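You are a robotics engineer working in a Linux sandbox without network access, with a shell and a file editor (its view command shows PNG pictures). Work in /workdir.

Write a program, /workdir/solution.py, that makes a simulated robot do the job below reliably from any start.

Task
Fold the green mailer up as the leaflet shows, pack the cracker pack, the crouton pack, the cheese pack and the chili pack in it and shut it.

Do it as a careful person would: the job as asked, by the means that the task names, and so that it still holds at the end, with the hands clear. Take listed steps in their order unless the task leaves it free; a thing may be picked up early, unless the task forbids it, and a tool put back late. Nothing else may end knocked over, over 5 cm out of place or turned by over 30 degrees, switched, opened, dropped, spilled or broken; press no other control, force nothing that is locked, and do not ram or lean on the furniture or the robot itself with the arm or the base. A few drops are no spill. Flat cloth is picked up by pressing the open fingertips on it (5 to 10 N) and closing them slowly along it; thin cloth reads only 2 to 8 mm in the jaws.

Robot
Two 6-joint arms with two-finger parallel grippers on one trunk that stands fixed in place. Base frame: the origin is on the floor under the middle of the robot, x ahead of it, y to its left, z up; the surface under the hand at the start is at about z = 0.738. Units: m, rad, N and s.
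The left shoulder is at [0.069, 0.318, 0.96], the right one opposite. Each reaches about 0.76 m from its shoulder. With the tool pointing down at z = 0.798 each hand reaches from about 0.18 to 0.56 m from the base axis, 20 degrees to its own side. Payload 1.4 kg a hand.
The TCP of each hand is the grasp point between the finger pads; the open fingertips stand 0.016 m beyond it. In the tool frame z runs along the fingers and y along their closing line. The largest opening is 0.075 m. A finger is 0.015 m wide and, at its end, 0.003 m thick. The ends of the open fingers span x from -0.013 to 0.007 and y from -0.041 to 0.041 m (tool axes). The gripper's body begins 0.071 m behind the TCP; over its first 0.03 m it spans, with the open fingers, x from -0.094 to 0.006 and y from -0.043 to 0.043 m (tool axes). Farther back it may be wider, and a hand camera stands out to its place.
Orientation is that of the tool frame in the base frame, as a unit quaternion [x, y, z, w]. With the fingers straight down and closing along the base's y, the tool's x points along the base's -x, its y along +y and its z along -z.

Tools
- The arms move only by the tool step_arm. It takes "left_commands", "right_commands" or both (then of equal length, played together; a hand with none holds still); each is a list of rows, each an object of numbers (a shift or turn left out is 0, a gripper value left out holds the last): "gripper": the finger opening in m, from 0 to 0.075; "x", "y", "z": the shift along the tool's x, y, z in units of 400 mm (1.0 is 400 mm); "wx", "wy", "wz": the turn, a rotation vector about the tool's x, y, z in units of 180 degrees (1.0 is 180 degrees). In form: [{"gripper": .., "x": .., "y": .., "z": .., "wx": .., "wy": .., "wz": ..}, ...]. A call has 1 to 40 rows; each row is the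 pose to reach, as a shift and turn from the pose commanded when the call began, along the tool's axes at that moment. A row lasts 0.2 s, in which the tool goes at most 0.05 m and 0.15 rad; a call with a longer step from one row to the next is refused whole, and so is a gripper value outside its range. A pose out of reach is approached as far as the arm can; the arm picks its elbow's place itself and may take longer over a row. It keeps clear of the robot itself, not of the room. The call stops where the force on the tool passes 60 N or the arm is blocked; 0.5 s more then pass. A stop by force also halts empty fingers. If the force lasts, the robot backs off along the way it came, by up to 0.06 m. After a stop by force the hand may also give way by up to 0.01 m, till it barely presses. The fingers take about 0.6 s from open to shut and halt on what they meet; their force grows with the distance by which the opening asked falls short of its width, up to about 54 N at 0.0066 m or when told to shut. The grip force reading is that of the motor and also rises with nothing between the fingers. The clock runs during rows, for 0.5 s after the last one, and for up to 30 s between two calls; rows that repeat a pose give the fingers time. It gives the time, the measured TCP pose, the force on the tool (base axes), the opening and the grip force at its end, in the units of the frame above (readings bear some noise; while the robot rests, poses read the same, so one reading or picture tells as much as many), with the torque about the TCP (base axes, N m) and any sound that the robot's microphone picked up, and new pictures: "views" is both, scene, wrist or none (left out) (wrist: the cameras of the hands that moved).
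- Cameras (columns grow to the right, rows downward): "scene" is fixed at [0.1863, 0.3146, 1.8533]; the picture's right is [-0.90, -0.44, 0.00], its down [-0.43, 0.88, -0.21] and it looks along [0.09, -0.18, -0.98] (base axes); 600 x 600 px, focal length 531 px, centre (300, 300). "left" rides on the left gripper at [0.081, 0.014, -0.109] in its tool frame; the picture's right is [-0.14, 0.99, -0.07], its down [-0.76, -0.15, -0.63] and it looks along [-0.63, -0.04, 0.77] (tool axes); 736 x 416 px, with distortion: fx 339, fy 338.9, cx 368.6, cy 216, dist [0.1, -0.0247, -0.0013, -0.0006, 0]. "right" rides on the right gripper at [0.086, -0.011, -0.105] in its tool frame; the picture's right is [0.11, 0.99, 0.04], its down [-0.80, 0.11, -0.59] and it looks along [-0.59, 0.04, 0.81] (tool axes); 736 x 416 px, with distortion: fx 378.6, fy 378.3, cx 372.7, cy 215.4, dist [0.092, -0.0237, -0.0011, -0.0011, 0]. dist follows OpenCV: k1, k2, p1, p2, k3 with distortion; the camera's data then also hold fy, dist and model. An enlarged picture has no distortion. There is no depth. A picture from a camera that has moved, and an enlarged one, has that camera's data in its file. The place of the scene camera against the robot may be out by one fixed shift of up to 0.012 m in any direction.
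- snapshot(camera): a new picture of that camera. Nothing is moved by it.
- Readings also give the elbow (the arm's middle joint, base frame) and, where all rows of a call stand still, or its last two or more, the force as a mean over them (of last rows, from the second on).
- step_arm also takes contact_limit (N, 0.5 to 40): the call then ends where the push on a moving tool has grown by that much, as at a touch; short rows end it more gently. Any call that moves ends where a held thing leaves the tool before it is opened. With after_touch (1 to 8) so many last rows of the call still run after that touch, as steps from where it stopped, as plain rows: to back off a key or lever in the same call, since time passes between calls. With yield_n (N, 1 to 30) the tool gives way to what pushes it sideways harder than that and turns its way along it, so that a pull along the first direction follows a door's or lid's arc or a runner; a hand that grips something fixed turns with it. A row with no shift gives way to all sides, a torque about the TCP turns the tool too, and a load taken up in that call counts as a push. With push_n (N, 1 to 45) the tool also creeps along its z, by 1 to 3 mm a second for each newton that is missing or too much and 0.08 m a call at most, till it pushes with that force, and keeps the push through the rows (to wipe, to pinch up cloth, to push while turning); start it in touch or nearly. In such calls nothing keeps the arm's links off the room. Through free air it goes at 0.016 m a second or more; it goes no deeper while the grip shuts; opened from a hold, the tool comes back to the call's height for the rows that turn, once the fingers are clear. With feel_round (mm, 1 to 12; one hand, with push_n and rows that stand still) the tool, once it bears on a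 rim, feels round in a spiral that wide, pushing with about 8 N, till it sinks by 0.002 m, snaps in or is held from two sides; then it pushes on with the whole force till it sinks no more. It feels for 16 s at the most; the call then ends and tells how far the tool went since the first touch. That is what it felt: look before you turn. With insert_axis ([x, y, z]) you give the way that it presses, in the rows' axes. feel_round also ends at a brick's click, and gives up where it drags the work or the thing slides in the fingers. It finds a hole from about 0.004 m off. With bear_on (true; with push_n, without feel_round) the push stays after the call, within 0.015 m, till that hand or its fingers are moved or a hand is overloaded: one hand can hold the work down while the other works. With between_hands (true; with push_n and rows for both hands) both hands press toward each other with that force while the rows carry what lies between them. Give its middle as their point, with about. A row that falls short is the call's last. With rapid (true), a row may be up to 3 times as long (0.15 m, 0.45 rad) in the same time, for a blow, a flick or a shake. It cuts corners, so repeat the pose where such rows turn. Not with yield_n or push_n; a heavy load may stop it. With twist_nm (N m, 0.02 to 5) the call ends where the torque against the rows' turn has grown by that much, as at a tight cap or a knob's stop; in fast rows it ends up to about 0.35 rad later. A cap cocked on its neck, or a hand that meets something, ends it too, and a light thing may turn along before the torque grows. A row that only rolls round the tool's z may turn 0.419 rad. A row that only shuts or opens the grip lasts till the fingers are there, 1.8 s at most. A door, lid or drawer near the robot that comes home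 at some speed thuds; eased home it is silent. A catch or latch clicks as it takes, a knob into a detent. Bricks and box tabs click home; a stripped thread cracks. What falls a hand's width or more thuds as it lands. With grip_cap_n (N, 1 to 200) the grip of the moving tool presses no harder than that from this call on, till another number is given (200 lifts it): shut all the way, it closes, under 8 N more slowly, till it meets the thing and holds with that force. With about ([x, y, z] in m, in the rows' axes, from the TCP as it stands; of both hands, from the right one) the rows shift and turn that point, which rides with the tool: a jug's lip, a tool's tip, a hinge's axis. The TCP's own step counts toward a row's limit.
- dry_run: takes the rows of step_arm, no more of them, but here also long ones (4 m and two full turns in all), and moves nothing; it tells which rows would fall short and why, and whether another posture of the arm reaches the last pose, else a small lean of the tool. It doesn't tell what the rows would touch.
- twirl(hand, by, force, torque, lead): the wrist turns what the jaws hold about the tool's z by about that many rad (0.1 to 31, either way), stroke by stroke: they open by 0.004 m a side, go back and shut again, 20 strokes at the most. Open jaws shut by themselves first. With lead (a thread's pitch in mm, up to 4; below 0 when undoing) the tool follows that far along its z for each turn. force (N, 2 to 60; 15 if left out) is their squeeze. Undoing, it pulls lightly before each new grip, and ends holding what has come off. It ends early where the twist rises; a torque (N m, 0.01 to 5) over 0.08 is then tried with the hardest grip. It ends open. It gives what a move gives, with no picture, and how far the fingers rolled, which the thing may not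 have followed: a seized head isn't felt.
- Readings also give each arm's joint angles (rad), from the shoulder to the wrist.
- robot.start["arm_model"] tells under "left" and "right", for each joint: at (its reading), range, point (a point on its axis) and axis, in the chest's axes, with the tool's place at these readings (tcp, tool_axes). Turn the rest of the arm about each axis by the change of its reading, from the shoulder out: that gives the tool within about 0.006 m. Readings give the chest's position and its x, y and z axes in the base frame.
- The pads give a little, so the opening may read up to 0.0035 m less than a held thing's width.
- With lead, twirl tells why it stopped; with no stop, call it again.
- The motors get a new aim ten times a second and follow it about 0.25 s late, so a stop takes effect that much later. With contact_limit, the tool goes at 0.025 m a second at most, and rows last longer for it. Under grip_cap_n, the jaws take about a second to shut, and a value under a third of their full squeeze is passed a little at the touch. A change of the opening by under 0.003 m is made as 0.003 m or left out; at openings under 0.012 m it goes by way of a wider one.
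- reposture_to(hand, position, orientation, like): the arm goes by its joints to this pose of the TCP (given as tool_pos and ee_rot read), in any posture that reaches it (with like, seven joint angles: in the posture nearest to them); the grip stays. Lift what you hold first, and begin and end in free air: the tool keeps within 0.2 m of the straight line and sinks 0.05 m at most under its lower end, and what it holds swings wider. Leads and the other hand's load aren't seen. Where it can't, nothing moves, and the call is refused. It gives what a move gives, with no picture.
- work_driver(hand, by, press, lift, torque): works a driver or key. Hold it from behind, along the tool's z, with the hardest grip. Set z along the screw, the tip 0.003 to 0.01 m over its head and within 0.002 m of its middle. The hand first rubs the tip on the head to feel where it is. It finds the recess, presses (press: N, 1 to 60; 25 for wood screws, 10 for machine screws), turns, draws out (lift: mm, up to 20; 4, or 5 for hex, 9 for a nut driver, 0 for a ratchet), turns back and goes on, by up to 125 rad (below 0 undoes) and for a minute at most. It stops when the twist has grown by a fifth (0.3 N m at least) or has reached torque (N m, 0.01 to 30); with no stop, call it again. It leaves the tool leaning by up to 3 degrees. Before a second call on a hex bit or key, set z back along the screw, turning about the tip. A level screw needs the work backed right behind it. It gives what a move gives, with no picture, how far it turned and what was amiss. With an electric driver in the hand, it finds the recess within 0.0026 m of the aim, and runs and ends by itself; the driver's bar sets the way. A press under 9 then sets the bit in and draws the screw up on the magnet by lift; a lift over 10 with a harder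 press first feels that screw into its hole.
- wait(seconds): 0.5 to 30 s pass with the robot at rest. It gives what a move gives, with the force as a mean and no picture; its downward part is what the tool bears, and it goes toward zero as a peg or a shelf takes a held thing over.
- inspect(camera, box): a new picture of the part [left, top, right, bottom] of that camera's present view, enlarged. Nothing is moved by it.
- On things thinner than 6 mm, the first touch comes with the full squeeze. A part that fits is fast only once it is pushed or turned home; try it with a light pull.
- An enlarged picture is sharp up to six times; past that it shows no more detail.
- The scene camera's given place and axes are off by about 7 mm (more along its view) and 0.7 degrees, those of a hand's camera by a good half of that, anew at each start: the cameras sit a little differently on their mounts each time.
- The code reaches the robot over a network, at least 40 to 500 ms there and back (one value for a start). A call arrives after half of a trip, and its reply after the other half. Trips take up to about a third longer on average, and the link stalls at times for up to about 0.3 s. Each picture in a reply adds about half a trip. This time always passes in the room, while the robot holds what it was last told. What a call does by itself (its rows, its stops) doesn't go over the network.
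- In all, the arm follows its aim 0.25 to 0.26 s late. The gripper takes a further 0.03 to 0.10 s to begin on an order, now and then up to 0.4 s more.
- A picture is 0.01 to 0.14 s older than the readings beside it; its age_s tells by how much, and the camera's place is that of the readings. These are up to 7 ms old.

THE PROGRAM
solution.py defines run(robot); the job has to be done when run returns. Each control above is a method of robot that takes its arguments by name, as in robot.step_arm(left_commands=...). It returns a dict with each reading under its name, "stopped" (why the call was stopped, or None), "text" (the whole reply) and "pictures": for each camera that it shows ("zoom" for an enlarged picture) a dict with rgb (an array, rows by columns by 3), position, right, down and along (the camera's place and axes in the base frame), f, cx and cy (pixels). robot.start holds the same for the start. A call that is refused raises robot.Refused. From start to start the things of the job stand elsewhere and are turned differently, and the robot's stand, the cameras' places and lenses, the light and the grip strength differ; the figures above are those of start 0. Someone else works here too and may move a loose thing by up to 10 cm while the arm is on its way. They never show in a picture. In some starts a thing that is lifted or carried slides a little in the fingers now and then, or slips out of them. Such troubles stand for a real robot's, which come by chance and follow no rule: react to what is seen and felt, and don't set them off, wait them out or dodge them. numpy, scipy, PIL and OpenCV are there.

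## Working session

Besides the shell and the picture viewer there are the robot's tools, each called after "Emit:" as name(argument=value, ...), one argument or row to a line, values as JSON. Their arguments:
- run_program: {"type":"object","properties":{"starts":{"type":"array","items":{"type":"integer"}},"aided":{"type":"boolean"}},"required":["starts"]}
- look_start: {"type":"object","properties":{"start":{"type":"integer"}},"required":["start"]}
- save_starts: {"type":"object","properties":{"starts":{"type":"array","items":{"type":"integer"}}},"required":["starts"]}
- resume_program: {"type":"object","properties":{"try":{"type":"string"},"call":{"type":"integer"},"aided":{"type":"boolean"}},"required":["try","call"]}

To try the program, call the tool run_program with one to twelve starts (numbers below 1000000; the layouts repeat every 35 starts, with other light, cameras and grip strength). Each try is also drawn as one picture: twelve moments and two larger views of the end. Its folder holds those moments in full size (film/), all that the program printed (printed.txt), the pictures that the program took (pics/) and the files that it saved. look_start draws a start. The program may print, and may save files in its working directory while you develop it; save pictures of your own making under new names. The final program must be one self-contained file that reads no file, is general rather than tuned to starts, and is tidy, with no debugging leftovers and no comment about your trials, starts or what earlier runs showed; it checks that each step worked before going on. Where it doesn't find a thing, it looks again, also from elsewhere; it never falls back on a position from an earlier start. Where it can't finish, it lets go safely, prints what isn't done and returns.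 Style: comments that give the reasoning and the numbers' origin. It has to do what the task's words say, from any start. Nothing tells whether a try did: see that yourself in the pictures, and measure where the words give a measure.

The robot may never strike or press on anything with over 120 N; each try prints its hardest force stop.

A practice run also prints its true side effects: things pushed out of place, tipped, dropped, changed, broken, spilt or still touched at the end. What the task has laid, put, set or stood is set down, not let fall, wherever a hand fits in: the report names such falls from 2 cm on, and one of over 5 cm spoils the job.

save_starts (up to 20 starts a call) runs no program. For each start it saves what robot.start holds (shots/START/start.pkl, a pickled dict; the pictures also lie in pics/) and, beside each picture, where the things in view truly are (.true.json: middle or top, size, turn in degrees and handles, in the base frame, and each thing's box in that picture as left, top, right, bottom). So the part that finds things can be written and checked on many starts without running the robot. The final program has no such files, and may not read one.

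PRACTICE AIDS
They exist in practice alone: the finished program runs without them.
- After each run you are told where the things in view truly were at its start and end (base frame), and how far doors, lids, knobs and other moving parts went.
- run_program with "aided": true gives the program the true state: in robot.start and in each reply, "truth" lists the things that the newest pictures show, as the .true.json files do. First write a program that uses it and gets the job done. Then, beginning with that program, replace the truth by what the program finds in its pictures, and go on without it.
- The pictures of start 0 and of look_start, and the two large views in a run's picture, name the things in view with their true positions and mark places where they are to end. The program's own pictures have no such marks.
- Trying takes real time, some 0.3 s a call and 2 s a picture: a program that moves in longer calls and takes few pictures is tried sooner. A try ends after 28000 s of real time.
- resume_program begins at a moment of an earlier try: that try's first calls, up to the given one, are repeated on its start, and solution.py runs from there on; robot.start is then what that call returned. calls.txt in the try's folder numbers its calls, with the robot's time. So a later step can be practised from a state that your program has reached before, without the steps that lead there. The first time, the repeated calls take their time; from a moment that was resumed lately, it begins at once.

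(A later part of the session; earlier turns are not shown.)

```bash
cd /workdir && cat src/d_fold.py
```

```text
# ---------------------------------------------------------------- folding

# Postures of the hand that holds: its lean, how far that is toward the lid, and its roll.
LOW, LEANING, STEEP, HIGH = (55, 15, 32), (40, 0, 0), (20, 0, 90), (22, 0, 0)
BOARD_GRIP = 50
WORK_X = 395


class Crease:
    """The circle about a crease, in the mailer's frame: out along the flat panel, then up."""

    def __init__(self, centre, out, length, up=UP):
        self.centre, self.out, self.up = np.array(centre, float), np.array(out, float), up
        self.length = length

    def along(self, angle):
        return cos(angle) * self.out + sin(angle) * self.up

    def at(self, angle, radius, behind=0.0):
        return self.centre + radius * self.along(angle) - behind * self.along(angle + 90)

    def angle_of(self, point):
        way = point - self.centre
        return (heading((way @ self.out, way @ self.up)) + 90) % 360 - 90

    def push(self, angle, radius, rest=0.0):
        """The force that folds it this far from where it rests. A new crease is a spring for 13
        degrees, a folded one for more; past that it yields at 1.2 N mm per mm of its length."""
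        share = np.clip((angle - rest) / (13 + 0.8 * rest), 0, 1)
        return 1.2 * self.length / radius * share * self.along(angle + 90)


class Folder(Bench):
    """Folds the tray. Card springs back by nearly half, so what has to stand by itself is
    folded well past its place; and the light blank is held down for every fold."""

    def look(self, sides=(LEFT, RIGHT), target=None, also=(), **ranges):
        """Measures where the mailer stands and the named creases, each within its range."""
        self.withdraw(target, sides)
        return self.measure([self.rig.view(side) for side in sides], also, **ranges)

    def measure(self, views, also=(), **ranges):
        ranges = {name.replace("_", " "): span for name, span in ranges.items()}
        angles = [dict(zip(ranges, values)) for values in product(
            *(np.arange(low, high + 1, 3.0 * len(ranges)) for low, high in ranges.values()))]

        def fit(mailer):
            mailer = mailer.scanned(views, angles, 4).fitted(views, STANCE + tuple(ranges) + also, (8, 4))
            return mailer.scanned(views, angles, 2).fitted(views, STANCE + tuple(ranges) + also, (4, 2))

        fits = [fit(self.mailer)]
        # A true fit leaves a doubt of 0.1 at most. With more, the mailer may have been moved.
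        if fits[0].doubt(views) > 0.13:
            stances = [{name: self.mailer[name] + d for name, d in zip(STANCE, by)}
                       for by in product(range(-120, 121, 30), range(-120, 121, 30), range(-40, 41, 20))]
            fits.append(fit(self.mailer.scanned(views, stances, 12).fitted(views, STANCE, (12, 8))))
        self.mailer = min(fits, key=lambda mailer: mailer.mismatch(views))
        return views

    def hold_down(self, side, point, posture=LEANING, press=20):
        """Presses the board down at this point, the hand leaning out of the other's way."""
        lean, toward, roll = side * np.array(posture)
        axes = rz(toward) @ ry(lean) @ downward(roll - toward - 90)
        for _ in range(4):
            aim = self.mailer.aim((*point, BOARD), axes, pace=10)
            self.come_down(side, *[replace(aim, force=-f * UP) for f in (0, 3, press)], height=110)
            self.look([-side])
            if np.linalg.norm(self.mailer.at(*point, BOARD) - aim.tip) < 20:
                return
            self.let_go(side)
            self.look()
        raise Trouble("the mailer won't stay under the hand that holds it")

    def pinch(self, side):
        """Shuts the fingers where they are; tells whether there is board between them."""
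        arm = self.arms[side]
        self.rig.go(side, *[replace(arm.aim, grip=0)] * 2, grip_cap_n=BOARD_GRIP)
        return 0.8 < arm.width < 8

    def let_go(self, side):
        arm = self.arms[side]
        if 0.8 < arm.width < 20:
            eased = Aim(*arm.place())
            self.rig.go(side, eased, replace(eased, grip=25))
        if arm.aim.tip[2] < self.mailer["z"] + 150:
            self.lift_off(side, 110 * UP)
        self.withdraw(sides=[side])

    def braced(self, side, *aims, **options):
        """Leads a hand through its aims while the other, which holds the mailer, pushes back:
        the mailer slides under less than a third of the force that presses it down."""
        hold = self.arms[-side].aim
        backing = [replace(hold, force=hold.force * UP - aim.force * (0.7, 0.7, 0)) for aim in aims]
        return self.rig.move({side: aims, -side: backing}, **options)

    def prise(self, side, crease, radius, rest, axes, goal=50):
        """Lifts a panel that lies (nearly) flat, so that it keeps a gap to get under.

        No finger fits under it. The jaws open, and the outer finger's pad, which grips twice as
        well as its back, pushes on the edge toward the crease and takes it up by friction."""
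        def aim(angle, push, down=0.0, back=0):
            force = bool(push) * crease.push(angle, radius, rest) - push * crease.along(angle) - down * UP
            return self.mailer.aim(crease.at(angle, radius + back) - pad - depth * UP, axes, force,
                                   grip=74, pace=6)

        axes = turn(np.radians(5) * np.cross(UP, crease.out)) @ axes    # the other finger just clears
        pad = 37 * axes[:, 1] * np.sign(axes[:, 1] @ crease.out)
        depth = crease.at(rest, radius)[2]
        push = 2.5 + 3 * crease.length / radius
        self.come_down(side, *[aim(rest, 0, 2.5, 7)] * 3, height=45)
        self.braced(side, aim(rest, push, 2.5), aim(rest, push, 1), aim(rest, push, 1),
                    *[aim(a, push) for a in np.arange(rest + 4, goal, 4)], aim(goal, push), aim(goal, 0))
        self.lift_off(side, self.mailer.axes @ (15 * crease.out + (20 * side, 0, 30)))

    def fold_over(self, side, crease, radius, rest, axes, goal):
        """Pushes a panel that stands off the table over to the goal."""
        def under(a, back=0):
            """The fingertip hangs past the panel's edge, which rests on the finger's side."""
            tip = crease.at(a, radius) + (4 + back) * crease.out + depth * axes[:, 2]
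            force = crease.push(a, radius, rest) - 4 * np.clip((45 - a) / 30, 0, 1) * crease.along(a)
            return self.mailer.aim(tip, axes, force * (not back), pace=10)

        def over(a, gain=1.0):
            return self.mailer.aim(crease.at(a, lever, 1.5 + 2.5 * sin(a)), axes,
                                   gain * crease.push(a, lever, rest), pace=8)

        lever = radius - 16
        depth = min(crease.at(rest, radius)[2], 16)
        before = under(rest, 9 + 0.2 * rest)
        self.come_down(side, before, before, *map(under, np.arange(rest, 85, 10)),
                       *[over(a, 0.8) for a in np.linspace(95, goal, 6)], height=45)
        # The arm is a soft spring, so the force is trimmed till the fingertip is where it belongs.
        gain = 0.8
        for _ in range(3):
            reached = crease.angle_of(self.mailer.local(self.arms[side].place()[0]))
            lag = np.radians(crease.angle_of(self.mailer.local(over(goal).tip)) - reached) * lever
            gain = np.clip(gain + 0.3 * lag / np.linalg.norm(crease.push(goal, lever)), 0, 3)
            self.rig.go(side, *[over(goal, gain)] * 5)
        self.rig.go(side, *[over(a, gain * share) for a, share in ((goal - 20, 0.6), (100, 0.2))],
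                    under(70, 12), under(70, 20).shifted(35 * UP, pace=30))

    def stand_up(self, name, side, fold, wanted, goals, also=()):
        """Folds a panel of the held blank, by fold(rest, goal), till it stands at the wanted
        angle by itself."""
        goal = goals[0]
        for _ in range(10):
            rest = self.mailer[name]
            if rest >= wanted - 4 * (goal == goals[1]):
                break
            if rest > 60:
                goal = min(goal + 1.6 * (wanted + 3 - rest), goals[1])
            fold(rest, goal)
            self.look([side], also=also, **{name: (0, 110)})
        self.let_go(-side)
        if self.mailer[name] < wanted - 10:
            raise Trouble(f"the {name} won't stay folded")

    def raise_flat(self, side, crease, radius, axes, rest, goal):
        """From 11 degrees on, a panel's edge stands high enough for a fingertip to pass under."""
        if rest > 11:
            self.fold_over(side, crease, radius, rest, ry(15 * side) @ axes, goal)
        else:
            self.prise(side, crease, radius, max(rest, 0), axes)

    def front_wall(self):
        crease = Crease((-25, -64, 1.5), (0, -1, 0), 200)
        fold = partial(self.raise_flat, LEFT, crease, 62.4, downward(180))
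        self.hold_down(RIGHT, (18, 30), LOW, 32)
        # Past 137 degrees its ears would meet the flat side walls.
        self.stand_up("front wall", LEFT, fold, 77, (135, 137))

    def back_ear(self, side):
        crease = Crease((100 * side, 90, 1.5), (side, 0, 0), 59)
        fold = partial(self.raise_flat, side, crease, 59.5, downward(-90))
        # The second time, the holding hand has to keep clear of the ear that stands already.
        self.hold_down(-side, *(((0, 90), LEANING) if side == LEFT else ((-55, 90), STEEP)))
        self.stand_up(SIDE_NAME[side] + " back ear", side, fold, 80, (155, 172))

    def front_ear(self, side):
        """Sweeps the ear round against the standing wall, which the other hand grips: pushed
        outward even lightly, the wall would lose some of its fold."""
        def wall(x):
            return Crease((x, -64, 1.5), (0, -1, 0), 200)

        def axes(hand, stands, lean=43):
            # Leaning outward by 43 degrees sets the fingers' sloping edge upright.
            return rx(90 - stands) @ ry(lean * hand) @ downward(90 * hand - 90)

        def grip(stands, press=0, **more):
            return self.mailer.aim(wall(-25 * side).at(stands, 35), axes(-side, stands, 32), -press * UP, pace=10, **more)

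        def sweep(rest, goal):
            stands = self.mailer["front wall"]
            crease = Crease(wall(100 * side).at(stands, 20), (side, 0, 0), 59, wall(0).along(stands + 90))

            def aim(angle, share=1.0):
                return self.mailer.aim(crease.at(angle, 42, 5), axes(side, stands),
                                       share * crease.push(angle, 42, rest), pace=9)

            self.come_down(side, aim(rest - 30), *map(aim, np.linspace(rest - 20, goal, 14)), height=75)
            self.rig.go(side, *[aim(goal)] * 10)
            self.rig.go(side, *[aim(a, (a - 80) / 100) for a in np.linspace(goal, 60, 6)],
                        aim(50).shifted(75 * UP, force=0 * UP, pace=30))

        for _ in range(3):
            stands = self.mailer["front wall"]
            self.come_down(-side, grip(stands, grip=36), height=65)
            if self.pinch(-side):
                break
            self.let_go(-side)
            self.look(front_wall=(40, 110))
        else:
            raise Trouble("the front wall won't be gripped")
        self.rig.go(-side, grip(88), grip(88, 10))
        self.mailer["front wall"] = 88
        self.look([side], also=("front wall",))
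        self.stand_up(SIDE_NAME[side] + " front ear", side, sweep, 80, (152, 180), ("front wall",))
        self.look(also=("front wall",))

    def back_wall(self):
        """Both hands turn the back wall up by its ears, and the right one stays to hold it: with
        its ears in, this wall can't be folded past upright. False if an ear escaped them."""
        def aim(side, angle, lean, press=4, **more):
            # The grip's middle is 56 mm from the crease, 52 degrees ahead of the wall.
            crease = Crease((100 * side, 64, 1.5), (0, 1, 0), 200)
            axes = rx(lean) @ downward(-90)
            tip = crease.at(angle + 52, 56) + axes @ (4, 0, 12)
            return self.mailer.aim(tip, axes, -press * UP, pace=7, **more)

        def reachable(angle, lean):
            return all(arm.margin(aim(side, angle, lean), aim(side, angle, lean).shifted(45 * UP)) > 0.1
                       for side, arm in self.arms.items())

        angle = self.mailer["back wall"]
        for stroke in range(8):
            # A stroke turns the hands from as steep as they reach to a lean of 38 degrees,
            # midway between the front ears and the lid.
            lean = next((a for a in np.arange(max(angle - 56, -15), 25, 3) if reachable(angle, a)), 25)
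            for side, arm in self.arms.items():
                ready = aim(side, angle, lean, 0, grip=30)
                if stroke:
                    loose = replace(arm.aim, force=0 * UP)
                    self.rig.go(side, loose, replace(loose, grip=30), ready, ready)
                else:
                    self.come_down(side, ready, height=45)
                if not self.pinch(side):
                    return False
                self.rig.go(side, aim(side, angle, lean))
            turns = np.linspace(0, 38 - lean, 6)
            if angle > 40:      # once the lid is off the table, they draw the mailer straight
                self.mailer.update(x=WORK_X, y=0, yaw=-90)
            self.rig.move({side: [aim(side, min(angle + a, 91), lean + a) for a in turns]
                           for side in self.arms})
            angle += turns[-1]
            self.mailer["back wall"] = min(angle, 90)
            if angle > 93:
                break
        pinned = self.pin_ears()
        self.let_go(LEFT)
        self.look([LEFT], back_wall=(40, 95), front_wall=(60, 95))
        return pinned and self.mailer["back wall"] > 78

    def ease_back(self, side, crease, start):
        """Turns a hand about the crease till it is 4.5 degrees short of where it was at the
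        joint readings start. Friction swallows small moves, so it goes by the readings."""
        def angle(q):
            tip, axes = arm.place(q)
            return crease.angle_of(self.mailer.local(tip + axes @ arm.aim.at))

        arm, pivot = self.arms[side], self.mailer.at(*crease.centre)
        for _ in range(12):
            lack = angle(start) - 4.5 - angle(arm.read)
            if abs(lack) < 0.8:
                break
            spin = turn(np.radians(np.clip(lack, -2, 2)) * self.mailer.axes @ np.cross(crease.out, UP))
            self.rig.go(side, *[replace(arm.aim, tip=pivot + spin @ (arm.aim.tip - pivot),
                                        axes=arm.aim.axes if arm.aim.grip else spin @ arm.aim.axes)] * 2)

    def pin_ears(self):
        """The right hand holds both walls upright, for a side wall can't close over ears that
        stand askew: its rail bears the front ear down, and its fingertips grip the back one."""
        def aim(angle, press):
            # The rail's edge lies on the ear 18 mm from the wall: 63 mm from the wall's crease
            # and 17 degrees ahead of it.
            axes = rx(53) @ downward(-90)
            return self.mailer.aim(front.at(angle + 17, 63) - axes @ RAIL, axes, -press * front.along(min(angle, 90) + 10), grip=30, pace=5, at=RAIL)

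        front, back = Crease((99, -64, 1.5), (0, -1, 0), 200), Crease((-100, 64, 1.5), (0, 1, 0), 200)
        arm, stands, upright = self.arms[RIGHT], self.mailer["front wall"], self.arms[LEFT].read
        loose = replace(arm.aim, force=0 * UP)
        self.rig.go(RIGHT, loose, replace(loose, grip=30), aim(stands, 0).shifted(8 * UP),
                    aim(stands, 7), aim(stands, 7), aim(98, 7), aim(98, 7))
        self.ease_back(RIGHT, front, arm.read)
        self.ease_back(LEFT, back, upright)
        return self.pinch(RIGHT)

    def lift_side(self, side):
        """Breaks the crease of a flat outer wall, so that the wall stays half raised."""
        outer, top, inner = (f"{SIDE_NAME[side]} {part}" for part in ("outer wall", "wall top", "inner wall"))
        crease = Crease((103.2 * side, 0, 1.5), (side, 0, 0), 130)

        def aim(angle, radius, share=1):
            return self.mailer.aim(crease.at(angle, radius, 3), ry(50 * side) @ downward(-90), share * crease.push(angle, radius), pace=9)

        self.hold_down(-side, (0, 0), HIGH, 24)
        self.prise(side, Crease((135 * side, 0, 1.5), (side, 0, 0), 64), 99, 0, downward(-90), 75)
        self.look([side], **{outer: (0, 40)})
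        # The fingers go in under the raised edge like a spatula, off the table, where they would stick.
        self.come_down(side, aim(5, 145, 0), aim(7, 115, 0), aim(20, 75, 0.5), height=65)
        self.rig.go(side, *[aim(a, 52) for a in np.linspace(40, 92, 6)])
        self.rig.wait(3)
        self.rig.go(side, aim(40, 55, 0), aim(15, 135, 0))
        self.lift_off(side, 90 * UP)
        self.mailer[top] = 25
        self.look([side], **{outer: (0, 70)})
        self.let_go(-side)

    def roll_side(self, side):
        """Raises the outer wall, rolls the inner one over the ears and squeezes its tabs home.

        The open hand comes in tilted, so that its upper finger folds the inner wall over. Then it
        turns upright about the lower finger, which backs the outer wall, and slides down."""
        def aim(out, up, tilt, grip, inward, down, **more):
            axes = ry(tilt * side) @ rx(47) @ downward(-90)      # leaning clear of the lid
            tip = np.array([side * (103.2 + out), 25, up]) + side * grip / 2 * axes[:, 1]
            return self.mailer.aim(tip, axes, (-side * inward, 0, -down), grip=grip, pace=7, **more)

        def bear(opening, press):
            return aim(opening / 2 - 3.4 if opening < 10 else 2, 12, 0, opening, 0, press, at=RAIL)

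        path = [aim(*row) for row in (
            (165, 15, 50, 60, 0, 0), (110, 20, 50, 60, 0.5, 0), (45, 50, 50, 60, 2, 0), (2, 48, 50, 60, 2.5, 1.5), (2, 48, 35, 50, 2.5, 2.5),
            (2, 46, 20, 45, 2, 3.5), (2, 35, 10, 42, 1.5, 3.5), (2, 20, 0, 42, 1.5, 2))]
        clicks = self.rig.clicks
        self.come_down(side, path[0], height=80)
        self.braced(side, *path)
        for press in (22, 27, 32):
            self.braced(side, *[bear(42, press)] * 3, *[bear(opening, 15) for opening in (36, 30, 24, 18, 0, 0, 0, 0)], grip_cap_n=BOARD_GRIP)
            self.braced(side, *[bear(0, press + 3)] * 4, *[bear(20, press + 3)] * 3, grip_cap_n=4)
            if self.rig.clicks > clicks:
                self.rig.go(side, bear(0, 10), bear(0, 10), grip_cap_n=BOARD_GRIP)
                self.mailer.update({f"{SIDE_NAME[side]} {part}": 90 for part in (
                    "outer wall", "wall top", "inner wall", "front ear", "back ear")})
                return True
        self.braced(side, *path[::-1])
        self.lift_off(side, 90 * UP)
        return False

    def loose_walls(self, *sides):
        return tuple(f"{SIDE_NAME[side]} {part}" for side in sides
                     for part in ("outer wall", "wall top", "inner wall"))

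    def left_wall(self):
        """Sets the back wall up and locks it with the left wall, on which the left hand stays."""
        for _ in range(3):
            self.look(also=self.loose_walls(LEFT, RIGHT) + ("front wall",), back_wall=(0, 75))
            if self.back_wall() and self.roll_side(LEFT):
                self.mailer.update({"front wall": 90, "back wall": 90})
                self.let_go(RIGHT)
                return
            for side in self.arms:
                self.let_go(side)
        raise Trouble("the left wall's tabs won't click home")

    def right_wall(self):
        for _ in range(3):
            self.look([RIGHT], also=self.loose_walls(RIGHT) + ("lid",))
            if self.roll_side(RIGHT):
                for side in self.arms:
                    self.let_go(side)
                self.look(also=("lid",))
                return
        raise Trouble("the right wall's tabs won't click home")

    def fold_tray(self):
        self.front_wall()
        for step in (self.front_ear, self.back_ear, self.lift_side):
            step(LEFT)
            step(RIGHT)
        self.left_wall()
        self.right_wall()
```

```bash
cd /workdir && cat src/e_pack.py src/f_shut.py
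```

```text
# ---------------------------------------------------------------- packing

class Packer(Folder):
    """Lays the packs flat in the tray, their lengths along it: the larger two at the back and
    the smaller two before them. That leaves room at the walls for the lid's wings and flap."""

    def take_stock(self):
        """Looks at each pack from near, which tells its size and that it is one."""
        for _ in range(3):
            for pack in [pack for pack in self.packs if not pack["sure"]]:
                side = self.nearer_arm(pack)
                pack["sure"] = self.approach(pack, side, (20, 10, 30))
                self.withdraw(sides=[side])
            self.packs = [pack for pack in self.packs if pack["sure"]]
            if len(self.packs) == 4:
                return
            self.packs += self.stray_packs(self.packs)
        raise Trouble("there aren't four packs to be seen")

    def berth(self, pack, side, column, held_off):
        """The aim that sets the pack down, which is held this far off its middle.

        The hand leans toward the robot, or its wrist would meet the standing lid: in the back
        row by tilting the pack on its front edge. Neighbours are 8 mm apart."""
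        if pack["endwise"]:
            return self.mailer.aim((37 * column, held_off - 21, BOARD + 5), rx(20) @ downward(-90))
        x = (pack["length"] / 2 + 4) * column - held_off * side
        tip = (x, 57 - pack["width"], BOARD) + rx(20) @ (0, pack["width"] / 2, 5)
        return self.mailer.aim(tip, rx(20) @ ry(20 * side) @ downward(90 * side - 90))

    def held_off(self, side):
        """How far the middle of the pack, held level, lies from the fingertips toward the camera."""
        tip, axes = self.arms[side].place()
        for seen in packs_in(self.rig.view(side), tip[2] - 5):
            off = seen.at(0, 0, 5) - tip
            if np.linalg.norm(off) < 25:
                return off @ rz(heading(axes[:, 0]))[:, 0]
        return 0.0

    def stow(self, pack, column):
        """Carries the pack to its berth; False if it slipped out on the way."""
        def hover(x, **more):
            tip = self.mailer.at(x, -25 * pack["endwise"], 88)
            return replace(self.berth(pack, side, column, 0), tip=tip, pace=25, **more)

        side, hold = self.pick(pack, [20])
        arm = self.arms[side]
        level = self.mailer.axes @ rx(0 if pack["endwise"] else -20) @ self.mailer.axes.T
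        beside = replace(hover(210 * side), axes=level @ hover(0).axes)
        rise = 80 if distance(pack, self.mailer) < 200 else 25
        if not self.carry(pack, side, arm.aim.shifted(rise * UP), replace(beside, swing=True), beside):
            return False
        off = self.held_off(side)
        if not self.carry(pack, side, *[hover(40 * column)] * 2):
            return False
        self.measure([self.rig.view(hand) for hand in self.arms])
        berth = self.berth(pack, side, column, off)
        if not self.carry(pack, side, hover(40 * column),
                          *[berth.shifted(self.mailer.axes @ (0, -6, 28), pace=15)] * 2):
            return False
        self.rig.settle(side)
        self.set_down(side, berth, arm.width + 12)
        self.rig.go(side, hover(40 * column, grip=arm.aim.grip), hover(190 * side, grip=arm.aim.grip))
        pack["x"], pack["y"], _ = berth.tip + off * berth.axes[:, 0]
        pack.update(yaw=self.mailer["yaw"], stowed=True)
        return True

    def covers_floor(self, pack, views):
        """Whether some view shows mostly other than green board where the pack is to lie."""
        shapes = [pack.draw(view) * view.free for view in views]
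        return any(np.sum(shape * (1 - view.mask)) > 0.55 * shape.sum() > 100
                   for shape, view in zip(shapes, views))

    def pack_up(self):
        self.take_stock()
        self.packs.sort(key=lambda pack: -pack["length"] * pack["width"])
        for endwise, row in enumerate((self.packs[:2], self.packs[2:])):
            for column, pack in zip((LEFT, RIGHT), sorted(row, key=lambda pack: -pack["y"])):
                pack["endwise"] = endwise
                for _ in range(6):
                    pack["stowed"] = False
                    if not self.stow(pack, column):
                        for side in self.arms:
                            self.let_go(side)
                    views = self.look(also=("lid",))
                    if pack["stowed"] and self.covers_floor(pack, views):
                        break
                else:
                    raise Trouble("a pack won't stay in the fingers")


# ---------------------------------------------------------------- shutting

RIM = 66.0                             # the height of the tray's walls
HINGE = Crease((0, 64, 64.6), UP, 184, np.array([0.0, -1.0, 0.0]))      # of the lid
SHUT_X = 460       # any nearer, the hands that turn the lid would bring their cameras to the chest


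def flap_edge(lid, flap):
    """The middle of the tuck flap's free edge at these angles."""
    return HINGE.at(lid, 124.6) + 58 * HINGE.along(lid + flap)


def flat_on(lean):
    """Axes of the left hand that turn its fingers' flat side to the tray, leaning off it."""
    return rx(lean) @ ry(-35) @ downward(180)


class Closer(Packer):
    """Shuts the lid with its wings and its tuck flap inside. The right hand holds the mailer,
    and the left one works near it, or the mailer would swivel."""

    def wing_aim(self, side, wing, lid, press=0, **more):
        """The aim that grips a wing by its corner. The hand stands 38 degrees off the crease, which
        its sloping side must not cross, and leans 77 at most, or its camera meets the table."""
        folded = rx(lid) @ rz(-side * wing)
        axes = folded @ ry(min(38, 77 - lid) * side) @ downward(90 * side - 90)
        tip = HINGE.centre + (92.2 * side, 0, 0) + folded @ (40 * side, 0, 90) + axes @ (3, 0, 10)
        return self.mailer.aim(tip, axes, -press * UP, pace=6, **more)

    def take_wing(self, side):
        name = SIDE_NAME[side] + " lid wing"
        for _ in range(3):
            self.come_down(side, self.wing_aim(side, self.mailer[name], self.mailer["lid"], grip=36), height=50)
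            if self.pinch(side):
                return
            self.lift_off(side, 60 * UP)
            self.look([side], also=("lid", name))
        raise Trouble(f"the {name} won't be gripped")

    def leave_wing(self, side):
        eased = Aim(*self.arms[side].place(), pace=8)
        self.rig.go(side, eased, replace(eased, grip=12))
        self.rig.go(side, *[eased.shifted(self.mailer.axes @ by, grip=12) for by in (
            (0, -32, 10), (50 * side, -32, 15), (110 * side, -20, 70))])
        self.withdraw(sides=[side])

    def lid_aim(self, lid, press, x=60):
        """The right fingertips bear on the lid. Pushing straight down they would slide off it,
        and square to it they would shove the mailer away; so they push in between."""
        return self.mailer.aim(HINGE.at(lid, 98, 2) + (x, 0, 0), ry(40) @ downward(-90),
                               press * HINGE.along(150 + lid / 3), pace=5)

    def wings_in(self):
        """Both hands fold the wings and by them bring the lid half down, where they enter the
        tray. The lid would spring up again, so the right hand changes over to keep it down."""
        def both(*rows, **options):
            self.rig.move({side: [self.wing_aim(side, *row) for row in rows] for side in self.arms},
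                          **options)

        for side in (RIGHT, LEFT):
            self.take_wing(side)
        both(*[(wing, 0, 0.5) for wing in np.linspace(0, 95, 9)])
        self.mailer.update({"left lid wing": 89, "right lid wing": 89}, x=SHUT_X, y=0, yaw=-90)
        both((95, 0), (95, 0, 1), (95, 10, 2), (95, 20, 2), (95, 30, 3))
        # For the last of the way the grip is light, so that the wings can turn in it.
        both((95, 30, 3), (94, 40, 4), *[(92, 52, 5)] * 10, grip_cap_n=5)
        self.leave_wing(RIGHT)
        self.look([RIGHT], lid=(0, 70))
        if self.mailer["lid"] < 36:
            raise Trouble("the lid's wings won't enter the tray")
        self.come_down(RIGHT, *[self.lid_aim(self.mailer["lid"], f) for f in (0, 3.5, 3.5)], height=75)
        self.leave_wing(LEFT)

    def press_lid(self):
        """Presses the lid down all the way, the right hand being on it."""
        self.rig.go(RIGHT, *[self.lid_aim(a, 4) for a in np.linspace(self.mailer["lid"], 88, 4)],
                    *[self.lid_aim(90, 18)] * 3)

    def bend_flap(self):
        """Bends the flap of the shut lid down over the front wall, which breaks its crease."""
        def aim(angle, share=1.0):
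            return self.mailer.aim(edge.at(angle, 32, 4), flat_on(10), share * edge.push(angle, 32, 80), pace=6)

        edge = Crease((35, -65.5, 64), UP, 175, HINGE.up)
        self.press_lid()
        self.come_down(LEFT, aim(75), *map(aim, np.linspace(90, 145, 5)), aim(145), height=60)
        self.rig.go(LEFT, aim(125, 0.3), aim(90, 0),
                    aim(75).shifted(self.mailer.axes @ (-80, -40, 70), pace=20))
        self.withdraw(sides=[LEFT])
        self.rig.go(RIGHT, self.lid_aim(88, 3), self.lid_aim(72, 1), self.lid_aim(55, 0))
        self.let_go(RIGHT)

    def shoehorn(self):
        """Folds the flap under by its edge, with the side of the left fingers, and sets these just
        inside the front wall, where they will guide it down."""
        def aim(y, z, lean, push, lift=0.0):
            return self.mailer.aim((42, y, z), flat_on(lean), (0, push, lift), pace=5)

        rim = self.mailer.aim((99, 0, RIM), ry(40) @ downward(-90), pace=10)
        self.rig.go(RIGHT, rim.shifted(rim.axes @ (0, 0, -70), swing=True, pace=40))
        self.come_down(RIGHT, *[replace(rim, force=-f * UP) for f in (0, 3, 25)], height=12)
        _, y, z = flap_edge(self.mailer["lid"], self.mailer["tuck flap"]) - (0, 4, 12)
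        self.come_down(LEFT, aim(y - 18, z, 0, 0), height=60)
        # The crease yields at 3.7 N square to the flap's edge; end on, it takes more at first.
        push = 3.7
        self.braced(LEFT, aim(y, z, 0, 2), aim(y + 8, z - 2, 0, 5.5, -1), aim(-78, 82, 10, 4.2))
        for _ in range(4):
            self.braced(LEFT, *[aim(-50, 78, 17, push, 0.7)] * 2)
            lag = -50 - self.mailer.local(self.arms[LEFT].place()[0])[1]
            if lag < 2.5:
                break
            push += min(0.25 * lag, 2)
        self.braced(LEFT, aim(-50, 60, 17, push, -0.5), *[aim(-51, 48, 17, push - 1, -1.5)] * 2,
                    *[aim(-55, 48, 22, 0, -1)] * 3)
        self.lift_off(RIGHT, self.mailer.axes @ (40, 0, 100))

    def tuck_in(self):
        self.shoehorn()
        # At 72 degrees the flap is 20 mm down in the tray, and the fingers must make room.
        self.come_down(RIGHT, *[self.lid_aim(*row) for row in (
            (56, 0), (62, 4), (68, 6), (72, 7), (72, 7))], height=45)
        horn = self.arms[LEFT].aim
        self.rig.go(LEFT, horn.shifted(self.mailer.axes @ (0, -12, 40), force=2 * UP),
                    horn.shifted(self.mailer.axes @ (-70, -35, 90), pace=25))
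        self.rig.go(RIGHT, self.lid_aim(82, 7), *[self.lid_aim(90, 9)] * 3)
        self.let_go(RIGHT)

    def shut(self):
        self.wings_in()
        self.bend_flap()
        pressed = False
        for _ in range(8):
            self.look(lid=(35, 95), tuck_flap=(-5, 110))
            lid, flap = self.mailer["lid"], self.mailer["tuck flap"]
            # The lid stays down this far only if the flap is in the tray and holds it.
            if lid > 87 and pressed:
                return
            pressed = lid > 80 or lid + flap > 170
            if pressed:
                self.come_down(RIGHT, *[self.lid_aim(a, f, 0) for a, f in (
                    (lid - 4, 0), (lid, 4), (90, 15), (90, 15))], height=50)
                self.let_go(RIGHT)
            elif lid < 55 or flap < 8:
                self.come_down(RIGHT, self.lid_aim(lid, 0), height=75)
                self.bend_flap()
            else:
                self.tuck_in()
        raise Trouble("the lid won't stay shut")


# ---------------------------------------------------------------- the job

class Job(Closer):
    def steps(self):
        return [("finding the mailer and the packs", self.survey),
                ("laying the mailer out", self.lay_out),
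                ("folding the mailer up", self.fold_tray),
                ("packing the four packs", self.pack_up),
                ("shutting the lid", self.shut)]

    def give_up(self):
        """Puts back what is held and takes the hands away, as far as they can still be moved."""
        for side in self.arms:
            with suppress(Trouble, self.rig.robot.Refused):
                if self.load and self.load[0] == side:
                    home = self.load[1]
                    self.rig.go(side, self.arms[side].aim.shifted(80 * UP), home.shifted(80 * UP, swing=True))
                    self.set_down(side, home, 75)
                self.let_go(side)


def run(robot):
    job = Job(robot)
    steps = job.steps()
    for done, (_, step) in enumerate(steps):
        try:
            step()
        except (Trouble, robot.Refused) as trouble:
            job.give_up()
            print(f"Stopped, as {trouble}. Not done: {', '.join(what for what, _ in steps[done:])}.")
            return
    print("The mailer is folded, packed and shut.")
```

```bash
cd /workdir && cat dev/hook.py dev/full.py dev/ed.py dev/sec.sh dev/build.py; cat dev/dry2.py; ls; ls runs* | tail -20
```

```text
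# ---------------- dev hooks
import pickle, base64, zlib, builtins, time, traceback, sys
np.set_printoptions(precision=1,suppress=True,linewidth=200)
_log=open('log.txt','w')
def log(*a): builtins.print(*a,file=_log,flush=True)
DRY=False
ABBR=lambda n:''.join(w[0] for w in n.split())
class Proxy:
    def __init__(s,r,n=0):
        s.r=r;s.start=r.start;s.Refused=r.Refused;s.n=n;s.T={};s.fresh=[];s.take(r.start)
    def take(s,r):
        s.last=r if 'left_tool_pos' in r else s.last
        t=r.get('truth')
        if t:
            if isinstance(t,dict): t=t.get('things',t)
            for x in t: s.T[x['name']]=x
            s.fresh=[x['name'] for x in t]
    def __getattr__(s,name):
        def f(**k):
            s.n+=1
            try: r=getattr(s.r,name)(**k)
            except s.Refused as e: log('   > REFUSED',s.n,name,str(e)[:150]); raise
            s.take(r)
            if name in('step_arm','reposture_to'):
                for l in r['text'].split('\n'):
                    if l.strip() and not l.startswith(('t:','left_','right_','chest','left joints','right joints','stops so')): log('   >',s.n,l[:130])
            return r
        return f
def truth(job,tag=''):
    T=PX.T;m=job.mailer
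    o='%s #%d t=%.0f est(%.1f %.1f %.1f) '%(tag,PX.n,PX.last['t'],m['x'],m['y'],m['yaw'])
    if 'green mailer' in PX.fresh: t=T['green mailer'];o+='d(%.1f %.1f %.1f %.1f) tilt%g '%(t['centre'][0]*1000-m['x'],t['centre'][1]*1000-m['y'],t['foot_top_z'][0]*1000-m['z'],wrap(t['yaw']-m['yaw']),t['tilt'])
    for n in list(PANELS)[1:]:
        k='green mailer '+n;t=T[k]['now'] if k in PX.fresh else None
        if abs(m[n])>1 or abs(t or 0)>1: o+='%s=%s/%.0f '%(ABBR(n),'?' if t is None else '%.0f'%t,m[n])
    log(o)
def hand(job,side,tag=''):
    a=job.arms[side];p,R=a.place();m=job.mailer
    log('  ',tag,a.name[0],'tip',m.local(p),'off',(p-a.aim.tip)@m.axes,'F',np.array(PX.last[a.name+'_ft_force'])@m.axes,'w %.1f'%a.width)
def zoom(job,P=(0,0,40),size=380):
    if not hasattr(job,'_cam'): job._cam=job.rig.overview()
    v=job._cam;p=job.mailer.at(*P);u=v.pixels(p);h=min(size*v.lens[0,0]/((p-v.position)@v.axes[:,2])/2,299);u=np.clip(u,h,600-h)
    PX.inspect(camera='scene',box=[int(u[0]-h),int(u[1]-h),int(u[0]+h),int(u[1]+h)])
def plain(o):
    if isinstance(o,Thing): return ('T',type(o).__name__,dict(o))
    if isinstance(o,View): return ('O','View',dict(lens=o.lens,position=o.position,axes=o.axes))
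    if isinstance(o,(Aim,Arm,Table)): return ('O',type(o).__name__,{k:plain(v) for k,v in vars(o).items() if k!='grid'})
    if isinstance(o,list): return [plain(x) for x in o]
    if isinstance(o,dict): return {k:plain(v) for k,v in o.items()}
    return o
def unplain(o):
    if isinstance(o,tuple) and len(o)==3 and isinstance(o[0],str):
        c=globals()[o[1]]
        if o[0]=='T': return c(o[2])
        x=c.__new__(c);vars(x).update(unplain(o[2]));return x
    if isinstance(o,list): return [unplain(x) for x in o]
    if isinstance(o,dict): return {k:unplain(v) for k,v in o.items()}
    return o
def check(job,name):
    job.rig.wait(.5)
    pickle.dump((PX.n,plain({k:v for k,v in vars(job).items() if k not in('rig','batches')})),open('ck_%s.pkl'%name,'wb'));truth(job,'CK '+name)
def begin(robot,cls):
    global PX
    n,d=pickle.loads(zlib.decompress(base64.b64decode(STATE))) if STATE else (0,None)
    PX=Proxy(robot,n);job=cls(PX)
    if d:
        vars(job).update(unplain(d));job.rig.arms=job.arms;[vars(a).setdefault('trim',np.zeros(6)) for a in job.arms.values()];job.table.grid=table_grid(job.mailer['z'])
    return job
_move=Rig.move
def _m(self,paths,**o):
    for s,p in paths.items():
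        g=[self.arms[s].margin(a) for a in p]
        if min(g)<0: log('   > LIMIT',PX.n+1,SIDE_NAME[s],np.argmin(g),np.degrees(self.arms[s].command(p[int(np.argmin(g))])),sys._getframe(2).f_code.co_name)
    return _move(self,paths,**o)
Rig.move=_m
def overlay(thing,views,name):
    ims=[]
    for v in views:
        d=thing.draw(v);x=v.rgb[...,::-1].copy();x[(d==1)&(v.mask<.5)&(v.known>0)]=(0,0,255);x[(d==0)&(v.mask>.5)&(v.known>0)]=(255,0,0);ims.append(x)
    H=max(i.shape[0] for i in ims);cv2.imwrite('ov_%03d_%s.jpg'%(PX.n,name),np.hstack([np.pad(i,((0,H-i.shape[0]),(0,0),(0,0))) for i in ims]))
def tablemap(job,goal):
    t=job.table;x=np.dstack([t.top*120]*3).astype(np.uint8)
    x[panel_at(job.mailer.local(t.grid))>=0]=(0,160,0);x[panel_at(goal.local(t.grid))>=0]+=np.uint8((100,0,0))
    a=t.grid@t.ahead;x[(abs(a-t.edge)<3)|(abs(a-t.leaflet)<3)]=(0,255,255)
    for p in job.packs: l=abs(p.local(t.grid));x[(l[...,0]<p['length']/2)&(l[...,1]<p['width']/2)]=(0,0,255)
    cv2.imwrite('map.png',x.transpose(1,0,2)[::-1,::-1])
    log('table yaw',t.yaw,'edge %.0f leaflet %.0f'%(t.edge,t.leaflet),'goal',goal['x'],goal['y'],goal['yaw'],'packs',[np.array([p[k] for k in('x','y','yaw','length','width')]).round() for p in job.packs])
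def run(robot):
    job=begin(robot,Job if 'Job' in globals() else Folder);t=time.time()
    try: main(job)
    except Trouble as e: log('TROUBLE',e)
    except Exception: log(traceback.format_exc()[-700:])
    log('real',round(time.time()-t),'cpu',round(time.process_time()))
def trace(job,zooms=(),size=330,P=(0,0,30)):
    """log truth after every move; zoom after moves made by the named functions"""
    mv=Rig.move
    def m(self,paths,**o):
        f=sys._getframe(1);f=f.f_back if f.f_code.co_name in('go','braced') else f
        if f.f_code.co_name=='come_down' and f.f_lineno-f.f_code.co_firstlineno>4: f=f.f_back
        r=mv(self,paths,**o);name=f.f_code.co_name
        if name not in('withdraw','calibrate','come_down','settle','lift_off'):
            s=list(paths)[0];a=job.arms[s];p=a.place()[0];M=job.mailer;T=PX.T
            o='  #%d %s:%d %s tip%s off%s w%.0f '%(PX.n,name,f.f_lineno-f.f_code.co_firstlineno,a.name[0],M.local(p).round().astype(int),((p-a.aim.tip)@M.axes).round().astype(int),a.width)
            o+='F%s '%push(job,s)
            if 'green mailer' in PX.fresh: t=T['green mailer'];d=M.local(np.array(t['centre'])*1000);o+='d(%.0f %.0f %.0f)%s '%(d[0],d[1],wrap(t['yaw']-M['yaw']),' TILT%d'%t['tilt'] if t['tilt'] else '')
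            o+=' '.join('%s=%.0f'%(ABBR(n[13:]),T[n]['now']) for n in sorted(PX.fresh) if abs(T[n].get('now',0))>1)
            log(o.replace('[ ','[').replace('[ ','[').replace('   ',' ').replace('  ',' '))
            if name in zooms: zoom(job,P,size)
        return r
    Rig.move=m
    lk=Folder.measure
    def look(self,*a,**k):
        t=time.process_time();m0=dict(self.mailer);v=lk(self,*a,**k)
        open('lk_%03d.pkz'%PX.n,'wb').write(zlib.compress(pickle.dumps(dict(prior=m0,post=dict(self.mailer),k=k,also=a[1:],T={n:PX.T[n] for n in PX.T},fresh=PX.fresh,views=[dict(lens=x.lens,position=x.position,axes=x.axes,mask=np.float16(x.mask),known=np.uint8(x.known),free=np.uint8(x.free),rgb=cv2.imencode('.jpg',x.rgb,[1,97])[1]) for x in v]))))
        truth(self,'LOOK %.1fs'%(time.process_time()-t));overlay(self.mailer,v,'look');return v
    Folder.measure=look
def push(job,s):
    a=job.arms[s];w=1/np.array([170,500,300,40,45,40.]);return (np.linalg.lstsq(a.chain(a.read,a.aim.at)[2]*w[:,None],w*JOINT_SPRING*(a.command(a.aim)-a.trim-a.read),rcond=None)[0]@job.mailer.axes).round(1)
def peek(job,side,P,size):
    if DRY: return
    v=job.rig.view(side);p=job.mailer.at(*P);u=v.pixels(p);h=size*v.lens[0,0]/((p-v.position)@v.axes[:,2])/2;u=np.clip(u,h,np.array(v.mask.shape[::-1])-h)
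    return job.rig.view(side,[int(u[0]-h),int(u[1]-h),int(u[0]+h),int(u[1]+h)])
def ang(job,*names,z=True):
    if DRY: return
    if z and any('green mailer '+n not in PX.fresh for n in names): zoom(job)
    log('   A',PX.n,*['%s=%.1f%s'%(ABBR(n),PX.T['green mailer '+n]['now'],'' if 'green mailer '+n in PX.fresh else '?') for n in names if 'green mailer '+n in PX.T])
def packs(job,tag=''):
    if DRY: return
    log('   P',PX.n,tag,*['%s%s %.0f t%.0f%s'%(n[:3],job.mailer.local(np.array(t['centre'])*1000).round().astype(int),wrap(t['yaw']-job.mailer['yaw'],180),t.get('tilt',0),'' if n in PX.fresh else '?') for n,t in sorted(PX.T.items()) if n.endswith('pack')])
def main(job):
    if not DRY: trace(job,globals().get('ZOOMS',()))
    S=[('survey',job.survey),('laid',job.lay_out),('fw',job.front_wall)]
    S+=[(n+'LR'[s>0],partial(f,s)) for n,f in(('fe',job.front_ear),('be',job.back_ear),('ls',job.lift_side)) for s in(LEFT,RIGHT)]
    S+=[('lw',job.left_wall),('tray',job.right_wall),('packed',job.pack_up),('shut',job.shut)]
    first=[n for n,_ in S].index(CK)+1 if CK else 0
    for n,f in S[first:]:
        t=time.time();f();check(job,n);log('REAL',n,round(time.time()-t))
        if n=='survey': tablemap(job,job.workplace())
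        if n=='packed': packs(job)
        if n==globals().get('LAST'): break
SEQ={'lid':[46,66,90,90],'tuck flap':[30,90,90]}
def sub(f,a,b,new):
    f=F[f];s=open(f).read();assert s.count(a)==1,(a,s.count(a));i=s.index(a);j=s.index(b,i) if b else len(s);open(f,'w').write(s[:i]+new+s[j:])
def rep(f,a,b):
    f=F[f];s=open(f).read();assert s.count(a)==1,(a,s.count(a));open(f,'w').write(s.replace(a,b))
import glob
F={x[4]:x for x in glob.glob('src/*.py')};F['h']='dev/hook.py'
#!/bin/bash
# sec.sh run_start from to : part of a log
sed -n "/CK $2 /,/CK $3 /p" runs/${1/_/_start}/log.txt | sed 's/out of reach, approached as far as the arm can//; s/the commanded pose is now the measured one//' | (if [ -n "$T" ]; then sed -E 's/ (bw|fw|[lr](be|fe|iw|ow|wt))=[-0-9?\/]*//g'; else cat; fi) | (if [ -n "$K" ]; then sed -E "s/ ($K)=[-0-9?\/]*//g"; else cat; fi) | grep -vE "${V:-^REAL}" | cut -c1-${W:-150}
import sys,glob,base64,zlib,pickle
# build.py final | build.py exp [run checkpoint]
src=''.join(open(f).read() for f in sorted(glob.glob('src/*.py')))
if sys.argv[1]!='final':
    st=None
    if len(sys.argv)>2:
        r=glob.glob('runs/'+sys.argv[2]+'*')[0];b=open(r+'/ck_%s.pkl'%sys.argv[3],'rb').read();st=base64.b64encode(zlib.compress(b)).decode();print(r,'call',pickle.loads(b)[0])
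    import os
    src+='STATE=%r\nCK=%r\n%s\n'%(st,sys.argv[3] if st else None,os.environ.get('X',''))+open('dev/hook.py').read()+open('dev/%s.py'%sys.argv[1]).read()
open('solution.py','w').write(src.rstrip()+'\n');compile(src,'solution.py','exec')
"""dry-run the built solution.py (experiment + checkpoint)"""
import glob,sys,os
src=open('solution.py').read().replace("open('log.txt','w')","sys.stdout");lib=open('dev/drylib.py').read();os.chdir('tmp')
exec(src);exec(lib)
DRY=True
Rig=DryRig
job=begin(Fake(),Job if 'Job' in globals() else Folder);job.fakew=0
def look(self,sides=(LEFT,RIGHT),target=None,also=(),**r):
    for n in r:
        n=n.replace('_',' ')
        if SEQ.get(n): self.mailer[n]=SEQ[n].pop(0)
    self.withdraw(target,sides);return []
SEQ=globals().get('SEQ',{})
Folder.look=look;Folder.measure=lambda *a,**k:[];DryRig.view=lambda *a:None;Packer.held_off=lambda *a:0;Packer.covers_floor=Folder.pinch=Bench.sight_pack=Bench.holds=lambda *a:True
packs=truth=zoom=check=trace=hand=lambda *a,**k:None
main(job)
dev
pics
runs
shots
solution.py
src
start0
tmp
045_start8
046_start8
047_start8
048_start8
049_start8
050_start8
051_start8
052_start8
053_start8
054_start8
055_start8
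056_start8
057_start8
058_start8
059_start8
060_start8
061_start0
061_start1
061_start3
061_start8
```

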